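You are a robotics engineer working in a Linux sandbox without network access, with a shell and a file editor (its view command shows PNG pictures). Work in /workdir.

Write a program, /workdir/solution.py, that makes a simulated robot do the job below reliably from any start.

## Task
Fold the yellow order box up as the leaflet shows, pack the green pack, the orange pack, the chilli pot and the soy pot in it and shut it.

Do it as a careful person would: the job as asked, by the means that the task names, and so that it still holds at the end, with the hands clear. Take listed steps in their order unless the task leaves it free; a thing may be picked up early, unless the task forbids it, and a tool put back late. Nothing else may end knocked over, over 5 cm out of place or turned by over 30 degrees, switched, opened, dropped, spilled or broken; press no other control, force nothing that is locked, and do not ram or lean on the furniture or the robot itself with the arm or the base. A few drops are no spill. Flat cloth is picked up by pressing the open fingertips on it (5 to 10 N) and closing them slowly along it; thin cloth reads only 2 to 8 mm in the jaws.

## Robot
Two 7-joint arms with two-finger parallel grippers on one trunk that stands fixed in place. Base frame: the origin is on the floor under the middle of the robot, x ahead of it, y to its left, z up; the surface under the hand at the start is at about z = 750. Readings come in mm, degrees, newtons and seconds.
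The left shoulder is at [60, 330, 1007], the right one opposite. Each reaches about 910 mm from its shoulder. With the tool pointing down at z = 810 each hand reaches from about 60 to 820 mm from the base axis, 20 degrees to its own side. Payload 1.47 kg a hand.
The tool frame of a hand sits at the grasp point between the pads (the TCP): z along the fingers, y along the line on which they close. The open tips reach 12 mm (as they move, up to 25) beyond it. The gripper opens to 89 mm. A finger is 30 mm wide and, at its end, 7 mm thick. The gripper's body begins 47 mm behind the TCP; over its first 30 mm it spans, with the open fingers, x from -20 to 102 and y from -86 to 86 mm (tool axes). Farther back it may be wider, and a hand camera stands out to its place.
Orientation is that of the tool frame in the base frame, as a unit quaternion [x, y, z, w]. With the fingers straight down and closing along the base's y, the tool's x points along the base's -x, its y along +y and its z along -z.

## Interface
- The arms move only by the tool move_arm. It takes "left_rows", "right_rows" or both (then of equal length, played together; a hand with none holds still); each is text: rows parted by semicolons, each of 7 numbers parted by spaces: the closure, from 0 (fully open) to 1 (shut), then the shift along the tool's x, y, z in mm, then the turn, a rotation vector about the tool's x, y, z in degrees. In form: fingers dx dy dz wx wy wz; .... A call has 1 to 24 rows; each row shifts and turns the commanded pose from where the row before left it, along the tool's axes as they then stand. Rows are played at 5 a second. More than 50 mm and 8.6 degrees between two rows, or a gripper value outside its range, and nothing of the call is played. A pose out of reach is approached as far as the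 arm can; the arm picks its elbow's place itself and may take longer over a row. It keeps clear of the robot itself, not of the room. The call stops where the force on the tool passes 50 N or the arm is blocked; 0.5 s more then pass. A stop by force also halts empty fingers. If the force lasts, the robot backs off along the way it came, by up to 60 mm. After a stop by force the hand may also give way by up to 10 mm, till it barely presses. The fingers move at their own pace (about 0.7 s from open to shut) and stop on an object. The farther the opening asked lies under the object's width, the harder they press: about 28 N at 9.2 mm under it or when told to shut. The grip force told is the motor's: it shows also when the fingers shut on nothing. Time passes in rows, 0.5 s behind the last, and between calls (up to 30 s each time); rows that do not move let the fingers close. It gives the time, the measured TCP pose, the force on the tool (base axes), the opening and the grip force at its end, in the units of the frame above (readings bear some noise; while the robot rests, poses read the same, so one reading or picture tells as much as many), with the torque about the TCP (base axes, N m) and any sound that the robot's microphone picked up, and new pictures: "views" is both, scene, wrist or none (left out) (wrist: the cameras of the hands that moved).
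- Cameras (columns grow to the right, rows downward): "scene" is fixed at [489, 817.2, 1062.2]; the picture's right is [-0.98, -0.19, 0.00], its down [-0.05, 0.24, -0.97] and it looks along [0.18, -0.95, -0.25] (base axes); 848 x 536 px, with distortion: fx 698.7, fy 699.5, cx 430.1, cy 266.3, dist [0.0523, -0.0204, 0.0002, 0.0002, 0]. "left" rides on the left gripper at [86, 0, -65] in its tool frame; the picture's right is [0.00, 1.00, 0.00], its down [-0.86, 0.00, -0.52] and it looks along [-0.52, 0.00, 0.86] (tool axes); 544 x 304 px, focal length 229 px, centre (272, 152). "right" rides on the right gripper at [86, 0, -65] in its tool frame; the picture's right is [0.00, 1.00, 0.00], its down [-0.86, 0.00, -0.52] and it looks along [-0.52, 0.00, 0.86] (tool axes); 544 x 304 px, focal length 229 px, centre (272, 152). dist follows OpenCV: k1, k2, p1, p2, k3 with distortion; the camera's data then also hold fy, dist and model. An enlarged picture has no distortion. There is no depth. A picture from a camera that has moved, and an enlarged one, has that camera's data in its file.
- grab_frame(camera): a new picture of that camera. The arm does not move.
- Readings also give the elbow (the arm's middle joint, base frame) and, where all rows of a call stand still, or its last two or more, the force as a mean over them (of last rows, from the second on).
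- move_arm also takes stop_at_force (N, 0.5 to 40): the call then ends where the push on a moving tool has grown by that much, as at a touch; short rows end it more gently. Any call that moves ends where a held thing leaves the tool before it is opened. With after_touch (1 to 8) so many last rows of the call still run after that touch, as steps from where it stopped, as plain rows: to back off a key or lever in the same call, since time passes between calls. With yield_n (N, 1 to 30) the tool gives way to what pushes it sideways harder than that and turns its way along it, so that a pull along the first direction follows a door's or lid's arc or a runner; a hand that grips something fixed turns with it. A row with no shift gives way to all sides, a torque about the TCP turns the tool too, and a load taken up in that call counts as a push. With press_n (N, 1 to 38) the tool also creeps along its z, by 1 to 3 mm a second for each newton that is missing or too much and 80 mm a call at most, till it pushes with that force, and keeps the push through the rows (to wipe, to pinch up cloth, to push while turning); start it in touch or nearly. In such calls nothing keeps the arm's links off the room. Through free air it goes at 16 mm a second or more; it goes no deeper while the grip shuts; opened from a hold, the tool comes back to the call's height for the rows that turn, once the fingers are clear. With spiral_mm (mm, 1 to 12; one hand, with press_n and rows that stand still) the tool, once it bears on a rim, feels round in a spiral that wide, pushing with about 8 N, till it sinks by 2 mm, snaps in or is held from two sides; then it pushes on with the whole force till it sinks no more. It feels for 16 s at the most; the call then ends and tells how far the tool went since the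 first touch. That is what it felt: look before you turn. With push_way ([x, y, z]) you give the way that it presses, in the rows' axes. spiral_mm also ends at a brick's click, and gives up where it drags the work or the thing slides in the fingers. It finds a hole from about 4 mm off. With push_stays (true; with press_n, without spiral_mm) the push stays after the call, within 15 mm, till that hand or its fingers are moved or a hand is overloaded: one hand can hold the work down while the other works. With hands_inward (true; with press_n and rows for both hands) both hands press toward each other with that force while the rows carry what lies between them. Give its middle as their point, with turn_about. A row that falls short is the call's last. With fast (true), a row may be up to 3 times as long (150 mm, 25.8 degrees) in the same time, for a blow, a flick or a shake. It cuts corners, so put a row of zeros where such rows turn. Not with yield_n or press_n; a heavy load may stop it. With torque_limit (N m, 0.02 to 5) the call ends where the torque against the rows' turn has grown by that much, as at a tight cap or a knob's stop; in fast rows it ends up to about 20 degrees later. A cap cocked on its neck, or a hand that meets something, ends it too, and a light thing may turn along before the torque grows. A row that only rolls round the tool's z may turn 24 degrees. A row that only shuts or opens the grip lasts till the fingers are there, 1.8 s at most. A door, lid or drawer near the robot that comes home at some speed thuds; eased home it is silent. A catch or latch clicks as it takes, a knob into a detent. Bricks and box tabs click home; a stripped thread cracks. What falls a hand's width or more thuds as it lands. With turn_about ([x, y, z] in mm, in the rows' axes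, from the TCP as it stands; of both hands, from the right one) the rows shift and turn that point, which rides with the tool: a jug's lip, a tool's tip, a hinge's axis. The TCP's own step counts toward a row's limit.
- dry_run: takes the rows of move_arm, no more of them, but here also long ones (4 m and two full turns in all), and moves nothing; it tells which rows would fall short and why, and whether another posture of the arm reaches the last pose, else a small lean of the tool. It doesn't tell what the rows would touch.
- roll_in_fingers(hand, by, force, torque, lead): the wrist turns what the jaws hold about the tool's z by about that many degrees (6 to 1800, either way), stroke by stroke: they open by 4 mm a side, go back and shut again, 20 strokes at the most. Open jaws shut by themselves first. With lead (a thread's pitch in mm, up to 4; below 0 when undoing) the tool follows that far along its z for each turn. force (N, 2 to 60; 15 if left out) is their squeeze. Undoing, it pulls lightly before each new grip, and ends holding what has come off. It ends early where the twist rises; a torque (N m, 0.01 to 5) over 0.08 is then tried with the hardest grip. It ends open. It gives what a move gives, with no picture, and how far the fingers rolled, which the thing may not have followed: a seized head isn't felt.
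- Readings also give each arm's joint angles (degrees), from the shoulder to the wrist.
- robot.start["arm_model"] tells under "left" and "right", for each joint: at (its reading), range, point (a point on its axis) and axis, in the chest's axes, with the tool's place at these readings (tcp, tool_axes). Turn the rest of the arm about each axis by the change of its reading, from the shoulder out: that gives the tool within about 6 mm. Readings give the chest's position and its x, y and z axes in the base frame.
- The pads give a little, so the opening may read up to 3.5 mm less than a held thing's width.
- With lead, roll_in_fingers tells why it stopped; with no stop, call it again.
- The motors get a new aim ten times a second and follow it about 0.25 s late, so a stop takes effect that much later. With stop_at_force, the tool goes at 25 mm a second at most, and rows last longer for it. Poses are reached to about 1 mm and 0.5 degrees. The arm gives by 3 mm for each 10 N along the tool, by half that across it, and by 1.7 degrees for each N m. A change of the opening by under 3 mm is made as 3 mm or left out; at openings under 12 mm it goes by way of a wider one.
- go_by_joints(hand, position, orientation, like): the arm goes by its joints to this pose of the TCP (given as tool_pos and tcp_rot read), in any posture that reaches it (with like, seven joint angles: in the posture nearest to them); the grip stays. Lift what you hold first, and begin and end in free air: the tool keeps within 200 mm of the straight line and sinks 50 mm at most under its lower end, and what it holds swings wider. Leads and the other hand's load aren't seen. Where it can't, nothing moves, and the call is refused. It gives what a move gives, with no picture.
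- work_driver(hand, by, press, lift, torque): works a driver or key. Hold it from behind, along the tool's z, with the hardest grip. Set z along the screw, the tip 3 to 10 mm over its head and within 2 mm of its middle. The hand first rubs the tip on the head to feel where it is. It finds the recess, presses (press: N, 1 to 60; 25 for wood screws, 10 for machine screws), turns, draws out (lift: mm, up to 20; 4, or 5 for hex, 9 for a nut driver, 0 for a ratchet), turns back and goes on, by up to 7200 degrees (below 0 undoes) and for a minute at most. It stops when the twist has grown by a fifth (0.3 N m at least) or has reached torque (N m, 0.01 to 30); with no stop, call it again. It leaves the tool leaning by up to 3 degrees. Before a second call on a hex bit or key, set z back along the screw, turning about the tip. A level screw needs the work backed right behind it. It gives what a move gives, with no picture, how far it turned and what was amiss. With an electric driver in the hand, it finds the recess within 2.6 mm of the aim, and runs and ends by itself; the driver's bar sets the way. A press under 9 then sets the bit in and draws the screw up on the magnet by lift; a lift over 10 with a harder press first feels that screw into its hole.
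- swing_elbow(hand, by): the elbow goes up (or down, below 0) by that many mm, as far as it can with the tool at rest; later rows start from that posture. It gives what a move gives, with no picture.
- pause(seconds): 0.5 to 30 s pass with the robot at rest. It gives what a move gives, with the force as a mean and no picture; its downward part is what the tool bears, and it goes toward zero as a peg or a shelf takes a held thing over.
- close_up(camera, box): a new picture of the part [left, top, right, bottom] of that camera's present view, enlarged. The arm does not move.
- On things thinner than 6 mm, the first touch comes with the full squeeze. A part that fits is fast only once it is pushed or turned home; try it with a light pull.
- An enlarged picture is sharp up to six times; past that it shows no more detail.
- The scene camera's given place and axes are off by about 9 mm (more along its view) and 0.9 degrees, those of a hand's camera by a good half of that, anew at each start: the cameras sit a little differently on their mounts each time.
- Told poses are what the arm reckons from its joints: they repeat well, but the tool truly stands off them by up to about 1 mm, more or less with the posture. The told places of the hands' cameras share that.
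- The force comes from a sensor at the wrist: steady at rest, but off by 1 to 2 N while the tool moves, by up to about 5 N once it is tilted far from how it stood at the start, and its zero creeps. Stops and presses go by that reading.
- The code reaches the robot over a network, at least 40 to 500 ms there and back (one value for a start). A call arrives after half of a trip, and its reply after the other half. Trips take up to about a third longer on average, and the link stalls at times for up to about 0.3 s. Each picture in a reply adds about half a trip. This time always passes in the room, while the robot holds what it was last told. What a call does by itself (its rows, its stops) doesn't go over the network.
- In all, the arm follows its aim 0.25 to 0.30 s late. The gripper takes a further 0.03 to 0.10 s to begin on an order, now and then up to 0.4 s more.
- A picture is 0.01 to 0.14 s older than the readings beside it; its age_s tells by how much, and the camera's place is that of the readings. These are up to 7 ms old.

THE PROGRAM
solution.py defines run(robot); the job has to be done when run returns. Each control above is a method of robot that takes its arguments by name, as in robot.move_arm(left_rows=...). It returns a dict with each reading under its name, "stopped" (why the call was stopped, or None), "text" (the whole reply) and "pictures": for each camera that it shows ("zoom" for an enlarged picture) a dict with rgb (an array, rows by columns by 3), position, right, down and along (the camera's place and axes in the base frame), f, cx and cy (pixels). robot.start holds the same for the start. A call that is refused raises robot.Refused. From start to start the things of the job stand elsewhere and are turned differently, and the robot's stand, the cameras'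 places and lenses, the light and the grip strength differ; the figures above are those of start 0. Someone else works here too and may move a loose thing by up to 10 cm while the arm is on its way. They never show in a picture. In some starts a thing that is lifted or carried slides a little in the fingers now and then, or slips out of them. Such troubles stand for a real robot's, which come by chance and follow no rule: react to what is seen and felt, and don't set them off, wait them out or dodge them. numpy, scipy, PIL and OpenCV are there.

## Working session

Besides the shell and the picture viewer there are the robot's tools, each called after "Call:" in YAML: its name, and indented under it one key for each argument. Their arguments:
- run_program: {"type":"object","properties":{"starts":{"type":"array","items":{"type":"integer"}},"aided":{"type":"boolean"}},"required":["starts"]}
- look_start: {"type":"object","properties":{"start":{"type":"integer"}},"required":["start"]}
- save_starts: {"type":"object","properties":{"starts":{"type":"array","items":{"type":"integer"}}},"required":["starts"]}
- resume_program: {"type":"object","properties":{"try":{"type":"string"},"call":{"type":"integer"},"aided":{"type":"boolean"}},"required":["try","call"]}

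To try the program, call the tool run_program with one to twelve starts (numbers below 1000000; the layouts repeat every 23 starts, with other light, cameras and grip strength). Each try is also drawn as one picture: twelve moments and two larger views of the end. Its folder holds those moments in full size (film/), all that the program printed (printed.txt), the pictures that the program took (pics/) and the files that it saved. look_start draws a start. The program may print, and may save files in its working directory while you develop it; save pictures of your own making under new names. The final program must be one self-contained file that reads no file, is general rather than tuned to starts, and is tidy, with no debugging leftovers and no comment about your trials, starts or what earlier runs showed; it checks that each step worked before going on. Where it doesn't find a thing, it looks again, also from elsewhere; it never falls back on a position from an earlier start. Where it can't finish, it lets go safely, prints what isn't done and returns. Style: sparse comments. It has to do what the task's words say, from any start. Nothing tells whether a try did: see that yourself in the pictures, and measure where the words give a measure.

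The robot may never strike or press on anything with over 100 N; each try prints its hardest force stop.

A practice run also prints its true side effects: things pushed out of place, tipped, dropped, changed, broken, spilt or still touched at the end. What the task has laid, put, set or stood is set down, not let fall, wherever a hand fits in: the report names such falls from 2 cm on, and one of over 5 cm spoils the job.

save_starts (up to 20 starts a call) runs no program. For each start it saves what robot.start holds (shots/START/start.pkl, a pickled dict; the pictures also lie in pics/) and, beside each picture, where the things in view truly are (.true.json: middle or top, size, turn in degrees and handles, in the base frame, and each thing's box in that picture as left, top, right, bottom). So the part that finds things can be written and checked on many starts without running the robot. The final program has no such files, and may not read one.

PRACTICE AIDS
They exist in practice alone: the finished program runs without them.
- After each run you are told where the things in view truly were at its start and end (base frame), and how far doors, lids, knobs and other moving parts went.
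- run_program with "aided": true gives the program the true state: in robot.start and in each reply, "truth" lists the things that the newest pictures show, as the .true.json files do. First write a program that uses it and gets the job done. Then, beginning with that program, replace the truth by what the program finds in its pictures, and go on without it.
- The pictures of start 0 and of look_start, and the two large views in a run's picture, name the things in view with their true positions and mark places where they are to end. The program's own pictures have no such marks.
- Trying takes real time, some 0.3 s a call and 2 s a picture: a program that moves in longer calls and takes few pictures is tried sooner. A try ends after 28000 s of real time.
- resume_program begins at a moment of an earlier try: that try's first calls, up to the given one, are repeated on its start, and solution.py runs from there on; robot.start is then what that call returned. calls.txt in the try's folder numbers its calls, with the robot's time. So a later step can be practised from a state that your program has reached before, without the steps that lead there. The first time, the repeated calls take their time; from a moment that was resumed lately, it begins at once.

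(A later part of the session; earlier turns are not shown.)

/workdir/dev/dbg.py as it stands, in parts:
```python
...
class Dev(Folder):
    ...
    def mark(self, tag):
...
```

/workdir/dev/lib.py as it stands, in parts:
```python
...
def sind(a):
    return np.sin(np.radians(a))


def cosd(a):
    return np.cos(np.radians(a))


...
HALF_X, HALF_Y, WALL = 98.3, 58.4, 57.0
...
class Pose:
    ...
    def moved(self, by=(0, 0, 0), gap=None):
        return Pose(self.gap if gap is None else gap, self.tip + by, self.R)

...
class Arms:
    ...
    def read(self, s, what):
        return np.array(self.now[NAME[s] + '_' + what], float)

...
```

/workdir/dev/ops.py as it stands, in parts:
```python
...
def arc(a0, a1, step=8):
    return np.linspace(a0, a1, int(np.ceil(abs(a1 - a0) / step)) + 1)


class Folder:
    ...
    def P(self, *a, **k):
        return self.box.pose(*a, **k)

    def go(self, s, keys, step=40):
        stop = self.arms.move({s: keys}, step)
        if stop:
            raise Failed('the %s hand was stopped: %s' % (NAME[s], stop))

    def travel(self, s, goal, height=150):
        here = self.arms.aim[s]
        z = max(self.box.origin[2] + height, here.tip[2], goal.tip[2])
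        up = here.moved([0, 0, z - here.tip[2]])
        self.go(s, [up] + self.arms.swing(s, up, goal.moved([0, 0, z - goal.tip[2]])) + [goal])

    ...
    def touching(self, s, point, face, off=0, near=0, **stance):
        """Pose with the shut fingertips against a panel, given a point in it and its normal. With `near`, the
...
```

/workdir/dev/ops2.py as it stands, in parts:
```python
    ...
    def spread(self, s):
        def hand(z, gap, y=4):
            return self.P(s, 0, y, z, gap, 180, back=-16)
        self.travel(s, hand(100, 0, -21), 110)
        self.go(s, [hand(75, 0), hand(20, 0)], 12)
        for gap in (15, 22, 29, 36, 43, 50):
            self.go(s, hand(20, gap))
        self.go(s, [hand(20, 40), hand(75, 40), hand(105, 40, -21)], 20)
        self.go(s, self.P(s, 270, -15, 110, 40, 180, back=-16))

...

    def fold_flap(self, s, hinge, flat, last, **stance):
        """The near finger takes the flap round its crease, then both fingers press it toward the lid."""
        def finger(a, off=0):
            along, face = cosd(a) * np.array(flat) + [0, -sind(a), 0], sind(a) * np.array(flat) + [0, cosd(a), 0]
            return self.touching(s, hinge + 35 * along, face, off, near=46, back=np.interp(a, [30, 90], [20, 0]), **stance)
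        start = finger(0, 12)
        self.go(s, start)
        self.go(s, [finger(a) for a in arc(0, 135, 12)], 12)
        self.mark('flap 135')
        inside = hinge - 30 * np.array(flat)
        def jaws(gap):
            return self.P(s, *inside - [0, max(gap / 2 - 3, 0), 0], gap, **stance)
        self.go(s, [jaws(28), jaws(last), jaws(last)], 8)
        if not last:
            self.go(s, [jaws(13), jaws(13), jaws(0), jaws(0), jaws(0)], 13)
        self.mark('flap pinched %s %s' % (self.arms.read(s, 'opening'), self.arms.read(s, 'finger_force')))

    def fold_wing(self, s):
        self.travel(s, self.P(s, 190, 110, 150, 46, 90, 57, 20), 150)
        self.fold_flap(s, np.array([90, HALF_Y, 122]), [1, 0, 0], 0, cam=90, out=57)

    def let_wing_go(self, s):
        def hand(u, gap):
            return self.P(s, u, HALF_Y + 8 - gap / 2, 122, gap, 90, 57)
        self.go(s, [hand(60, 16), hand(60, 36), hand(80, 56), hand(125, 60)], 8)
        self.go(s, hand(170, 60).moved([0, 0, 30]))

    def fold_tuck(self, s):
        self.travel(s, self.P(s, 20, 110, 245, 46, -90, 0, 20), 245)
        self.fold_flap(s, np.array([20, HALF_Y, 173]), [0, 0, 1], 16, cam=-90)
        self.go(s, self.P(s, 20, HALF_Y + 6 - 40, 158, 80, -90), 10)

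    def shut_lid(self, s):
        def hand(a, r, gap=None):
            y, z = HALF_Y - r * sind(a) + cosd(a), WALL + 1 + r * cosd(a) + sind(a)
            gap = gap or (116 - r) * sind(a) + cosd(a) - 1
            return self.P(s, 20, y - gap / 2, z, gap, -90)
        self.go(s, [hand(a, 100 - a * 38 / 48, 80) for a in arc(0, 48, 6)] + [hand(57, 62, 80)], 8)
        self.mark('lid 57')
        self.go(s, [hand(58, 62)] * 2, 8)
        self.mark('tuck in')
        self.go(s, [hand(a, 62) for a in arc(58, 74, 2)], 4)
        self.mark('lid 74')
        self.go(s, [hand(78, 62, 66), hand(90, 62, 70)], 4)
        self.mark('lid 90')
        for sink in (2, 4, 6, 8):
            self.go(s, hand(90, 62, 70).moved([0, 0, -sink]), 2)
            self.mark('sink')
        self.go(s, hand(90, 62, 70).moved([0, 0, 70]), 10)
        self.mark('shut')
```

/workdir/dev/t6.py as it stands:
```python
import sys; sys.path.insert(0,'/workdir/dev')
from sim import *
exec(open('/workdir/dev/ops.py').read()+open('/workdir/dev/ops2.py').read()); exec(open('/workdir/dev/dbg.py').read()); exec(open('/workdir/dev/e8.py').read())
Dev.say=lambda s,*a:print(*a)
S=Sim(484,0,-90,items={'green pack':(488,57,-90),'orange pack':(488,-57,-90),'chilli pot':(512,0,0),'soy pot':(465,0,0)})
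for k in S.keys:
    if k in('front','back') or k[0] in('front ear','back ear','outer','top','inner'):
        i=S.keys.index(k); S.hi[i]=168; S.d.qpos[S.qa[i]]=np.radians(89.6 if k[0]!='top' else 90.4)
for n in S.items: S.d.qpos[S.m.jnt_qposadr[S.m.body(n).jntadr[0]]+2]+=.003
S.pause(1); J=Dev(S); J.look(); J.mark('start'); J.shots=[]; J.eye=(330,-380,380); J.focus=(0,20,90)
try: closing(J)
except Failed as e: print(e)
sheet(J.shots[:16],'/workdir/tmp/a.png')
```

```bash
cd /workdir && python3 - <<'EOF'
s=open('dev/ops2.py').read()
i=s.index("    def fold_flap(")
s=s[:i]+'''    def fold_wing(self, s):
        """The near finger takes the wing round its crease, then the jaws shut on wing and lid."""
        def finger(a, off=0):
            return self.touching(s, [90 + 35 * cosd(a), HALF_Y - 35 * sind(a), 122], [sind(a), cosd(a), 0], off, near=46,
                                 cam=90, out=57, back=np.interp(a, [30, 90], [20, 0]))
        def jaws(gap):
            return self.P(s, 60, HALF_Y - max(gap / 2 - 6.5, 0), 122, gap, 90, 57)
        self.travel(s, finger(0, 14).moved(self.box.R @ [s * 60, 0, 25]), 130)
        self.go(s, [finger(0, 14)] + [finger(a) for a in arc(0, 135, 12)], 12)
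        self.mark('flap 135')
        self.go(s, [jaws(gap) for gap in (28, 13, 0, 0, 13, 13, 0, 0, 0)], 13)
        self.mark('flap pinched %s %s' % (self.arms.read(s, 'opening'), self.arms.read(s, 'finger_force')))

    def let_wing_go(self, s):
        def hand(u, gap):
            return self.P(s, u, HALF_Y + 7 - gap / 2, 122, gap, 90, 57)
        self.go(s, [hand(60, 14), hand(60, 72), hand(60, 72)], 12)
        self.go(s, [hand(125, 72), hand(190, 72).moved([0, 0, 30])], 25)

    def fold_tuck(self, s):
        def finger(a, off=0):
            return self.touching(s, [25, HALF_Y - 38 * sind(a), 173 + 38 * cosd(a)], [0, cosd(a), sind(a)], off, out=20)
        self.travel(s, finger(0, 10), 240)
        self.go(s, [finger(a) for a in arc(0, 140, 12)], 10)
        self.mark('tuck pushed')
        self.go(s, [finger(a) for a in arc(130, 70, 15)] + [finger(70, 25)], 15)

    def shut_lid(self, s):
        def hand(a, r=75, gap=None):
            y, z = HALF_Y - r * sind(a) + cosd(a), WALL + 1 + r * cosd(a) + sind(a)
            gap = gap or (116 - r) * sind(a) + cosd(a) - 1
            return self.P(s, 10, y - gap / 2, z, gap, -90)
        self.travel(s, hand(-6, 100, 86), 215)
        self.go(s, [hand(a, 100 - a * 25 / 48, 86) for a in arc(0, 48, 6)] + [hand(58, 75, 86)], 8)
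        self.mark('lid 58')
        self.go(s, [hand(59)] * 2, 8)
        self.mark('tuck in')
        self.go(s, [hand(a) for a in arc(59, 73, 2)], 4)
        self.mark('lid 73')
        self.go(s, [hand(77, 75, 52), hand(88, 75, 56)], 4)
        self.mark('lid 88')
        for sink in (0, 2, 4, 6, 8):
            self.go(s, hand(90, 75, 56).moved([0, 0, -sink]), 2)
            self.mark('sink')
        self.go(s, hand(90, 75, 56).moved([0, 0, 70]), 10)
        self.mark('shut')
'''
s=s.replace("for gap in (15, 22, 29, 36, 43, 50):","for gap in (15, 22, 29, 36, 42, 47):")
open('dev/ops2.py','w').write(s)
s=open('dev/t6.py').read()
s=s.replace("(488,57,","(488,55,").replace("(488,-57,","(488,-55,")
open('dev/t6.py','w').write(s)
EOF
time python3 dev/t6.py
```

```text
start: front=90 back=90 Lfe=90 Lbe=90 Louter=90 Ltop=90 Linner=90 Rfe=90 Rbe=90 Router=90 Rtop=90 Rinner=90 | box [0 0 0] 0 tilt 0 | 
lid held:  | box [0 0 0] -0 tilt 0 | R tip/tuck 20, R tip/lid 22
flap 135: Lwing=133 | box [ 0 -1  0] -0 tilt 0 lF[-2 -1 -1] rF[2 0 1] | L tip/Lwing 4
flap pinched 1.976852720193352 28.0: Lwing=180 | box [0 0 0] 0 tilt 0 | L tip/Lwing 21, L tip/lid 28
flap 135: Rwing=133 | box [-1 -1  0] -0 tilt 0 lF[-3  0  0] rF[2 0 1] | R tip/Rwing 3
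flap pinched 1.9691748501769881 28.0: Rwing=180 | box [0 0 0] 0 tilt 0 | R tip/Rwing 16, R tip/lid 25
right wing: Rwing=96 | box [0 0 0] 0 tilt 0 | 
tuck pushed: tuck=135 | box [0 0 0] -0 tilt 0 rF[ 0 -1  5] | R tip/tuck 5
tuck: tuck=72 | box [0 0 0] -0 tilt 0 | 
left wing: Lwing=96 | box [13  2  0] -2 tilt 0 | 
lid 58: lid=58 | box [13  1  0] -2 tilt 0 rF[0 0 2] | R tip/lid 3
tuck in: tuck=119 | box [13  1  0] -2 tilt 0 rF[-1  0  3] | R tip/lid 8, R tip/tuck 5
lid 73: lid=68 tuck=104 | box [13  0  0] -2 tilt 0 rF[-1  0 15] | floor/green pack 19, back/Ltop 6, back/Rtop 6, R tip/lid 16, green pack/Lwing 17
lid 88: front=85 lid=88 tuck=91 Lwing=145 | box [13 -1  0] -2 tilt 0 rF[-1 -1  3] | floor/green pack 86, R tip/lid 67, green pack/Lwing 86, Lfe/Ltop 5, Rfe/Rtop 5
sink: front=87 Lwing=147 | box [13 -1  0] -2 tilt 0 rF[ 0 -1  3] | 
sink: lid=90 Lwing=149 | box [13 -1  0] -2 tilt 0 rF[ 0 -1  3] | 
sink: front=89 tuck=89 Lwing=152 | box [13 -1  0] -2 tilt 0 rF[ 0 -1  5] | 
sink:  | box [13 -1  0] -2 tilt 0 rF[ 0 -2 11] | floor/tuck 5, R tip/lid 11
sink: lid=92 | box [13 -1  0] -2 tilt 0 rF[ 0 -2 16] | 
shut: lid=51 tuck=72 Lwing=96 | box [13 -1  0] -1 tilt 0 | 
real	0m41.590s
user	0m41.041s
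sys	0m0.168s
```

```bash
cd /workdir && ls
```

```text
dev
from
lg
log.txt
mk
pics
runs
shots
solution.py
start0
tmp
```

```bash
cd /workdir && cat dev/lib.py dev/ops.py
```

```text
import re

import numpy as np
import cv2
from scipy.optimize import least_squares
from scipy.spatial.transform import Rotation as Rot

LEFT, RIGHT = -1, 1
NAME = {LEFT: 'left', RIGHT: 'right'}
FULL = 88.8


class Failed(Exception):
    pass


def turn(v):
    return Rot.from_rotvec(v, degrees=True).as_matrix()


def turn_of(R):
    return Rot.from_matrix(R).as_rotvec(degrees=True)


def sind(a):
    return np.sin(np.radians(a))


def cosd(a):
    return np.cos(np.radians(a))


def wrap(a):
    return (a + 180) % 360 - 180


# ---------------------------------------------------------------- the blank
# Box frame: origin on the table under the middle of the floor, x to the right, y toward the lid.

CARD = 2.0
HALF_X, HALF_Y, WALL = 98.3, 58.4, 57.0


def blank_panels():
    """name: (parent, point on the crease, axis of the crease, outline as it lies flat)"""
    def both(half):
        return half + [(-x, y) for x, y in reversed(half)]
    corner = [(62 + 24 * cosd(a), 258.5 + 24 * sind(a)) for a in (0, 22.5, 45, 67.5, 90)]
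    panels = {
        'floor': (None, (0, 0), (1, 0), both([(98.3, -58.4), (98.3, 58.4)])),
        'front': ('floor', (0, -58.4), (-1, 0), both([(96.8, -115.4), (96.8, -58.4)])),
        'back': ('floor', (0, 58.4), (1, 0), both([(96.0, 58.4), (96.0, 115.2)])),
        'lid': ('back', (0, 115.2), (1, 0), both([(90.5, 115.2), (90.5, 230.3)])),
        'tuck': ('lid', (0, 230.3), (1, 0), both([(86, 230.3)] + corner)),
    }
    ear = [(96, 60.6), (147, 60.6), (151.3, 64.5), (151.3, 98.5), (126, 112), (96, 114)]
    wing = [(90, 117.5), (97, 118.7), (105, 122), (114, 129), (126, 145), (139.3, 167.5), (139.3, 208.5), (90, 226)]
    for s in (LEFT, RIGHT):
        for name, parent, x, shape in (
                ('front ear', 'front', 96, [(x, -y) for x, y in reversed(ear)]),
                ('back ear', 'back', 96, ear),
                ('wing', 'lid', 90, wing),
                ('outer', 'floor', 98.3, [(98.3, -60), (155.3, -60), (155.3, 60), (98.3, 60)]),
                ('top', ('outer', s), 155.3, [(155.3, -57), (160, -57), (160, 57), (155.3, 57)]),
                ('inner', ('top', s), 160, [(160, -56.5), (217, -53.5), (217, 53.5), (160, 56.5)])):
            outline = [(s * u, y) for u, y in shape]
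            panels[name, s] = (parent, (s * x, 0), (0, -s), outline[::s])
    return panels


PANELS = blank_panels()


# ---------------------------------------------------------------- the arms

def reach(gap):
    """How far the fingertips stand beyond the TCP at this opening."""
    return np.sqrt(55 ** 2 - (gap / 2 - 8) ** 2) - 29.7


class Pose:
    """Opening, point midway between the fingertips, and tool axes."""

    def __init__(self, gap, tip, R):
        self.gap, self.tip, self.R = gap, np.array(tip, float), R

    @property
    def tcp(self):
        return self.tip - self.R[:, 2] * reach(self.gap)

    def moved(self, by=(0, 0, 0), gap=None):
        return Pose(self.gap if gap is None else gap, self.tip + by, self.R)

    def toward(self, other, t):
        return Pose(self.gap + t * (other.gap - self.gap), self.tip + t * (other.tip - self.tip),
                    self.R @ turn(t * turn_of(self.R.T @ other.R)))


class Place:
    """A frame lying on the table; yaw is that of its x axis."""

    def __init__(self, x, y, z, yaw):
        self.origin, self.yaw, self.R = np.array([x, y, z], float), yaw, turn([0, 0, yaw])

    def world(self, p):
        return np.asarray(p, float) @ self.R.T + self.origin

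    def local(self, p):
        return (np.asarray(p, float) - self.origin) @ self.R

    def pose(self, s, u, y, z, gap=0, cam=0, out=0, back=0, at=(0, 0)):
        """Hand pose for side s, with u = s * x. The camera points cam degrees outward from +y; the hand leans
        outward and toward +y. The point placed is `at`: (toward the camera, outward at cam = 0) from the tips' middle."""
        x = np.array([s * sind(cam), cosd(cam), 0])
        down = np.array([0, 0, -1.0])
        R = self.R @ turn([-back, s * out, 0]) @ np.column_stack([x, np.cross(down, x), down])
        return Pose(gap, self.world([s * u, y, z]) - R @ [at[0], s * at[1], 0], R)


FORWARD = np.diag([1.0, -1.0, -1.0])


def lean_and_heading(R):
    """Splits tool axes into a lean from the vertical (rotation vector) and the camera's heading."""
    axis = np.cross([0, 0, -1], R[:, 2])
    size = np.linalg.norm(axis)
    lean = axis / max(size, 1e-9) * np.degrees(np.arctan2(size, -R[2, 2]))
    x = turn(-lean) @ R[:, 0]
    return lean, np.degrees(np.arctan2(x[1], x[0]))


def bearing(s, pose):
    """Heading from the shoulder to the wrist."""
    x, y, _ = pose.tcp - 247 * pose.R[:, 2]
    return np.degrees(np.arctan2(y + 330 * s, x - 60))


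def arm_frames(s, q):
    """Frames of the seven joints and of the TCP at joint readings q."""
    a = np.radians(q) * [s, 1, s, 1, s, 1, s]
    a[3] = np.pi - a[3]
    T = np.eye(4)
    T[:3, 3] = 60, -330 * s, 740
    frames = []
    for t, ca, sa, r, d in zip(a, (1, 0, 0, 0, 0, 0, 0), (0, -1, 1, 1, 1, 1, -1), (0, 0, 0, 52.5, 77.5, 0, 76),
                               (267, 0, 293, 0, 342.5, 0, 97)):
        c, n = np.cos(t), np.sin(t)
        T = T @ np.array([[c, -n, 0, r], [n * ca, c * ca, -sa, -sa * d], [n * sa, c * sa, ca, ca * d], [0, 0, 0, 1]])
        frames.append(T)
    tool = T.copy()
    tool[:3, 3] += 150 * T[:3, 2]
    return frames + [tool]


class Arms:
    def __init__(self, robot):
        self.robot, self.now, self.clicks = robot, dict(robot.start), 0
        self.aim = {s: self.measured(s) for s in NAME}

    def read(self, s, what):
        return np.array(self.now[NAME[s] + '_' + what], float)

    def measured(self, s, gap=None):
        gap = min(float(self.read(s, 'opening')), FULL) if gap is None else gap
        R = Rot.from_quat(self.read(s, 'tcp_rot')).as_matrix()
        return Pose(gap, self.read(s, 'tool_pos') + R[:, 2] * reach(gap), R)

    def rows(self, s, poses):
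        last, rows = self.aim[s], []
        for p in poses:
            row = [np.clip(1 - p.gap / FULL, 0, 1), *last.R.T @ (p.tcp - last.tcp), *turn_of(last.R.T @ p.R)]
            rows.append(' '.join('%.4f' % v for v in row))
            last = p
        return '; '.join(rows)

    def sample(self, s, keys, step):
        """Row poses along straight legs through the key poses."""
        last, poses = self.aim[s], []
        for key in keys:
            spin = np.linalg.norm(turn_of(last.R.T @ key.R)) / 8.3
            n = max(np.linalg.norm(key.tcp - last.tcp) / step, spin, abs(key.gap - last.gap) / max(step, 10))
            n = max(1, int(np.ceil(n - 1e-6)))
            poses += [last.toward(key, k / n) for k in range(1, n + 1)]
            last = key
        return poses

    def swing(self, s, a, b):
        """Key poses from a to b. The hand comes upright on the way, which keeps the wrist clear of its
        stretched posture, and rolls the way round that its last joint allows."""
        (lean_a, head_a), (lean_b, head_b) = lean_and_heading(a.R), lean_and_heading(b.R)
        q = self.read(s, 'joint angles')
        near = bearing(s, a) - s * (q[6] + q[4] * cosd(q[5] / 2))
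        head_a = near + wrap(head_a - near)
        head_b = bearing(s, b) + wrap(head_b - bearing(s, b))
        direct = np.linalg.norm(lean_b - lean_a) < 25 and abs(head_b - head_a) < 45
        keys = []
        for t in np.arange(1, 10) / 9:
            lean = lean_a + t * (lean_b - lean_a) if direct else max(0, 1 - 3 * t) * lean_a + max(0, 3 * t - 2) * lean_b
            head = head_a + (head_b - head_a) * np.clip(1.8 * t - 0.4, 0, 1)
            keys.append(Pose(a.gap + t * (b.gap - a.gap), a.tip + t * (b.tip - a.tip), turn(lean) @ turn([0, 0, head]) @ FORWARD))
        return keys

    def move(self, ways, step=40, carrying=False, **options):
        """Takes each hand in `ways` through its key poses; returns why it stopped early, or None."""
        plans = {s: self.sample(s, keys if isinstance(keys, list) else [keys], step) for s, keys in ways.items()}
        n = max(map(len, plans.values()))
        plans = {s: p + p[-1:] * (n - len(p)) for s, p in plans.items()}
        while any(plans.values()):
            part = {s: p[:24] for s, p in plans.items()}
            reply = self.robot.move_arm(**{NAME[s] + '_rows': self.rows(s, p) for s, p in part.items()}, **options)
            self.now.update(reply)
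            self.clicks += str(reply.get('heard')).count('click')
            stop = reply['stopped']
            if not stop:
                self.aim.update({s: p[-1] for s, p in part.items()})
                plans = {s: p[24:] for s, p in plans.items()}
                continue
            row = re.search(r'row (\d+)', stop)
            row = min(int(row.group(1)) if row else 24, min(map(len, part.values()))) - 1
            idle = {s: [p] for s, p in self.aim.items() if s not in part}
            self.aim = {s: self.measured(s, part[s][row].gap if s in part else p.gap) for s, p in self.aim.items()}
            # Card that comes away from a pushing finger is also reported as a lost load.
            if carrying or 'left the tool' not in stop:
                return stop
            return self.move({**idle, **{s: p[row:] for s, p in plans.items()}}, max(step, 45), **options)
        return None


# ---------------------------------------------------------------- the job

def arc(a0, a1, step=8):
    return np.linspace(a0, a1, int(np.ceil(abs(a1 - a0) / step)) + 1)


class Folder:
    def __init__(self, robot):
        self.arms = Arms(robot)
        self.box = None

    def P(self, *a, **k):
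        return self.box.pose(*a, **k)

    def go(self, s, keys, step=40):
        stop = self.arms.move({s: keys}, step)
        if stop:
            raise Failed('the %s hand was stopped: %s' % (NAME[s], stop))

    def travel(self, s, goal, height=150):
        here = self.arms.aim[s]
        z = max(self.box.origin[2] + height, here.tip[2], goal.tip[2])
        up = here.moved([0, 0, z - here.tip[2]])
        self.go(s, [up] + self.arms.swing(s, up, goal.moved([0, 0, z - goal.tip[2]])) + [goal])

    def rest(self, s):
        self.travel(s, self.P(s, 230, -20, 170, 0, 45))

    def hold(self, s, u, y, gap=60, cam=0, out=0, sink=5, height=150):
        at = (13.5 * np.sign(out * cam), 0)
        self.travel(s, self.P(s, u, y, 14, gap, cam, out, at=at), height)
        self.go(s, self.P(s, u, y, CARD - sink, gap, cam, out, at=at), 4)

    def let_go(self, s, by=20):
        self.go(s, self.arms.aim[s].moved([0, 0, by]), 8)

    def drag(self, s, grip, goal, cam=0):
        self.hold(s, s * grip[0], grip[1], cam=cam, sink=3.5)
        self.go(s, goal.pose(s, s * grip[0], grip[1], CARD - 3.5, 60, cam), 10)
        self.let_go(s)

    def scoop_front(self):
        """Puts the left hand's lower finger under the front wall's edge."""
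        def finger(y, z, gap=60):
            return self.P(LEFT, 60, y, z, gap, -90, back=-40, at=(0, -gap / 2))
        self.travel(LEFT, finger(-135, 18), 120)
        self.go(LEFT, finger(-100, -24), 12)
        return finger

    def start_back_crease(self):
        self.hold(RIGHT, 40, 88)
        finger = self.scoop_front()
        def carry(a, off=0):
            return finger(HALF_Y - (174 + off) * cosd(a) + 22 * sind(40), (174 + off) * sind(a) - 22 * cosd(40))
        self.go(LEFT, [carry(a) for a in arc(0, 62, 3)], 12)
        self.mark('lifted')
        self.go(LEFT, [carry(48, 5), carry(36, 15), carry(28, 50)], 15)
        self.go(LEFT, self.arms.aim[LEFT].moved(self.box.R @ [-60, 0, 40]))
        self.let_go(RIGHT, 60)
        self.mark('let go')
        self.travel(RIGHT, self.P(RIGHT, 30, 32, 50, 60), 60)
        self.go(RIGHT, [self.P(RIGHT, 30, 32, 26, 60), self.P(RIGHT, 30, 25, CARD - 1, 60)], 6)
        self.let_go(RIGHT)

    def raise_front(self):
        self.hold(RIGHT, 60, 25, height=30)
        finger = self.scoop_front()
        keys = [finger(-HALF_Y - 57 * cosd(a) + 20 * sind(40), 57 * sind(a) - 20 * cosd(40)) for a in arc(0, 48)]
        keys += [finger(-HALF_Y - 41 * cosd(a) - 2 * sind(a), 1 + 41 * sind(a) - 2 * cosd(a), 40) for a in arc(60, 141)]
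        self.go(LEFT, keys + keys[-1:], 8)
        self.mark('front pushed')
        self.go(LEFT, [finger(-58, 48, 40), finger(-95, 75, 40)], 10)
        self.let_go(RIGHT)

    def raise_back(self):
        self.hold(RIGHT, 190, 0, cam=90, out=22, height=100)
        def finger(a, u=66, r=202):
            return self.P(LEFT, u, HALF_Y + r * cosd(a) + 17 * sind(a), r * sind(a) - 17 * cosd(a), 0, 0, out=65)
        self.travel(LEFT, finger(17, 180), 130)
        self.go(LEFT, finger(17), 25)
        self.mark('under lid')
        def presser(a, r, u, out, back):
            return self.touching(LEFT, [u, HALF_Y + r * cosd(a), 1 + r * sind(a)], [0, sind(a), -cosd(a)], out=out, back=back)
        keys = [finger(a) for a in arc(17, 100, 5)]
        keys += [presser(105 + 25 * t, 190 - 142 * t, 66 - 26 * t, 65 - 50 * t, 25 * t) for t in np.linspace(0, 1, 9)]
        self.go(LEFT, keys, 20)
        self.mark('back pushed')
        for a, sink in ((140, 0), (160, 9), (164, 16), (165, 18), (166, 20), (167, 22), (167, 24)):
            self.go(LEFT, presser(a, 48, 40, 15, 25).moved([0, 0, -sink]), 4)
            self.mark(str(a))
            if np.linalg.norm(self.arms.read(LEFT, 'force')) > 35:
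                break
        self.go(LEFT, [presser(a, 48, 40, 15, 25) for a in arc(a, 130)] + [presser(a, 50, 40, 15 + (130 - a) * 0.7, 25) for a in arc(120, 72)], 10)
        self.go(LEFT, self.arms.aim[LEFT].moved(self.box.R @ [-90, 40, 60]))

    def brace(self, s):
        """Presses the floor down, with the hand's side keeping the lid from tipping forward."""
        def hand(u, y, z):
            return self.P(s, u, y, z, 60, 90, 15, at=(13.5, 0))
        self.travel(s, hand(190, -45, 85), 85)
        self.go(s, [hand(55, -45, 85), hand(55, -28, 50), hand(55, -17, 12)], 25)
        self.go(s, hand(55, -17, CARD - 5), 4)

    def unbrace(self, s):
        def hand(u, y, z):
            return self.P(s, u, y, z, 60, 90, 15, at=(13.5, 0))
        self.go(s, hand(55, -17, 12), 5)
        self.go(s, [hand(55, -26, 50), hand(55, -45, 90), hand(190, -45, 90)], 25)

    def touching(self, s, point, face, off=0, near=0, **stance):
        """Pose with the shut fingertips against a panel, given a point in it and its normal. With `near`, the
        jaws stand that far open and the finger nearer the robot touches."""
        pose = self.P(s, *point, near, **stance)
        n = self.box.R @ np.multiply(face, [s, 1, 1])
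        if near:
            pose = pose.moved(pose.R[:, 1] * np.sign(pose.R[:, 1] @ self.box.R[:, 1]) * (near / 2 + 3.25))
        return pose.moved(n * (np.abs(n @ pose.R) @ [14.5, 3.25 if near else 6.5, 0] + CARD / 2 + off))

    def fold_ear(self, s, e, wall=65, to=158, first=0):
        """e is -1 for the front ear and 1 for the back ear."""
        up, inward = np.array([0, e * cosd(wall), sind(wall)]), np.array([0, -e * sind(wall), cosd(wall)])
        def finger(a, off=0):
            along, face = [cosd(a), 0, 0] + sind(a) * inward, [sind(a), 0, 0] - cosd(a) * inward
            back = np.interp(a, [10, 90], [15, -22] if e > 0 else [-22, 0])
            h = np.interp(a, [30, 100], [19 if e > 0 else 24, 24])
            cam = np.interp(a, [60, 130], [120, 70]) if e > 0 else 65
            return self.touching(s, [96, e * HALF_Y, 1] + h * up + 38 * along, face, off, cam=cam, out=40, back=back)
        start = finger(first, 14)
        self.travel(s, start.moved(self.box.R @ [s * 70, 0, 45]), 75)
        self.go(s, [start] + [finger(a) for a in arc(first, to, 12)], 14)
        self.mark('ear pushed')
        self.go(s, self.arms.aim[s].moved(self.box.R @ [s * 75, -e * 15, 45]), 25)

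    def square_back(self, s):
        def finger(u, y):
            return self.touching(s, [u, y, 90], [0, 1, 0], out=45, back=20)
        self.travel(s, finger(185, 92), 90)
        self.go(s, [finger(70, 92), finger(70, 75)], 30)
        self.go(s, [finger(70, HALF_Y - 8), finger(70, 85)], 8)
        self.go(s, finger(200, 85))

    def grip_front(self, s, wall=57):
        def hand(h, gap):
            pose = self.P(s, 45, -HALF_Y, 1 + h, gap, 90, out=38)
            return self.about(pose, [0, -HALF_Y, 1], [90 - wall, 0, 0])
        self.travel(s, hand(85, 36), 110)
        self.go(s, [hand(24, 36), hand(24, 0), hand(24, 0)], 15)

    def about(self, pose, point, by):
        """The pose turned about a point of the box, by a rotation vector in the box's axes."""
        R, point = turn(self.box.R @ by), self.box.world(point)
        return Pose(pose.gap, point + R @ (pose.tip - point), R @ pose.R)

    def pusher(self, s, u, z, gap, out, y=10, back=-42):
        """Pose that puts the lowest corner of the finger nearer the box's middle at (u, y, z)."""
        return self.P(s, u, y, z, gap, 0, out, back, at=(-14, -gap / 2 - 3))

    def roll_wall(self, s, lifted, upright=None):
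        def lifter(a):
            t = (a - 30) / 60
            return self.pusher(s, HALF_X + 92 * cosd(a) + 12 * sind(a), 92 * sind(a) - 12 * cosd(a), 56 * t, 45 - 45 * t, -30, 0)
        self.travel(s, self.pusher(s, 240, 26, 0, 45, -30, 0), 110)
        lower = [self.arms.aim[-s]]
        self.go(-s, lifted, 12)
        self.go(s, self.pusher(s, 192, 26, 0, 45, -30, 0), 15)
        self.mark('under')
        self.arms.move({s: [self.arms.aim[s].toward(lifter(30), t) for t in np.linspace(0.125, 1, 8)], -s: lower}, 10)
        self.mark('lowered')
        self.go(s, [lifter(a) for a in arc(30, 90)] + [self.pusher(s, HALF_X + 10, 94, 56, 0, -20, -24)], 14)
        self.mark('up')
        if upright:
            self.go(-s, upright, 8)
        keys = [self.pusher(s, 96 - 40 * sind(a) + 7 * cosd(a), 57 + 40 * cosd(a) + 3 * sind(a), 56, 0, -20, -24) for a in arc(10, 90, 10)]
        self.go(s, keys, 6)
        self.mark('90')
        self.go(s, [self.pusher(s, u, z, gap, 0, -20, -24) for u, z, gap in ((54, 42, 52), (60, 26, 40), (76, 20, 21))], 5)
        self.mark('150')
        def cage(z, gap=7, u=97.5, y=25, back=-42):
            return self.P(s, u, y, z, gap, back=back)
        self.go(s, [cage(27, 22, 89, -7, -24), cage(30, 22, 89), cage(24, 22, 89)], 6)
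        self.arms.clicks = 0
        self.go(s, [cage(23, 12, 94), cage(23), cage(23), cage(16)], 4)
        self.mark('caged')
        for z in range(13, 2, -2):
            self.go(s, cage(z), 2)
            if self.arms.read(s, 'force')[2] > 16 or self.arms.clicks:
                break
        self.mark('pressed %d' % z)
        for k in range(5):
            if self.arms.clicks:
                break
            self.go(s, [cage(z - k // 2, gap) for gap in (13, 13, 0, 0, 0, 0, 13, 13)], 14)
            self.mark('cycle')
        self.go(s, [cage(z, 24), cage(28, 24, 96), cage(28, 24, 96, -7, -24)], 6)
        if not self.arms.clicks:
            raise Failed('no click')
        self.mark('latched')
        return cage(28, 0, 96, -7, -24)
```

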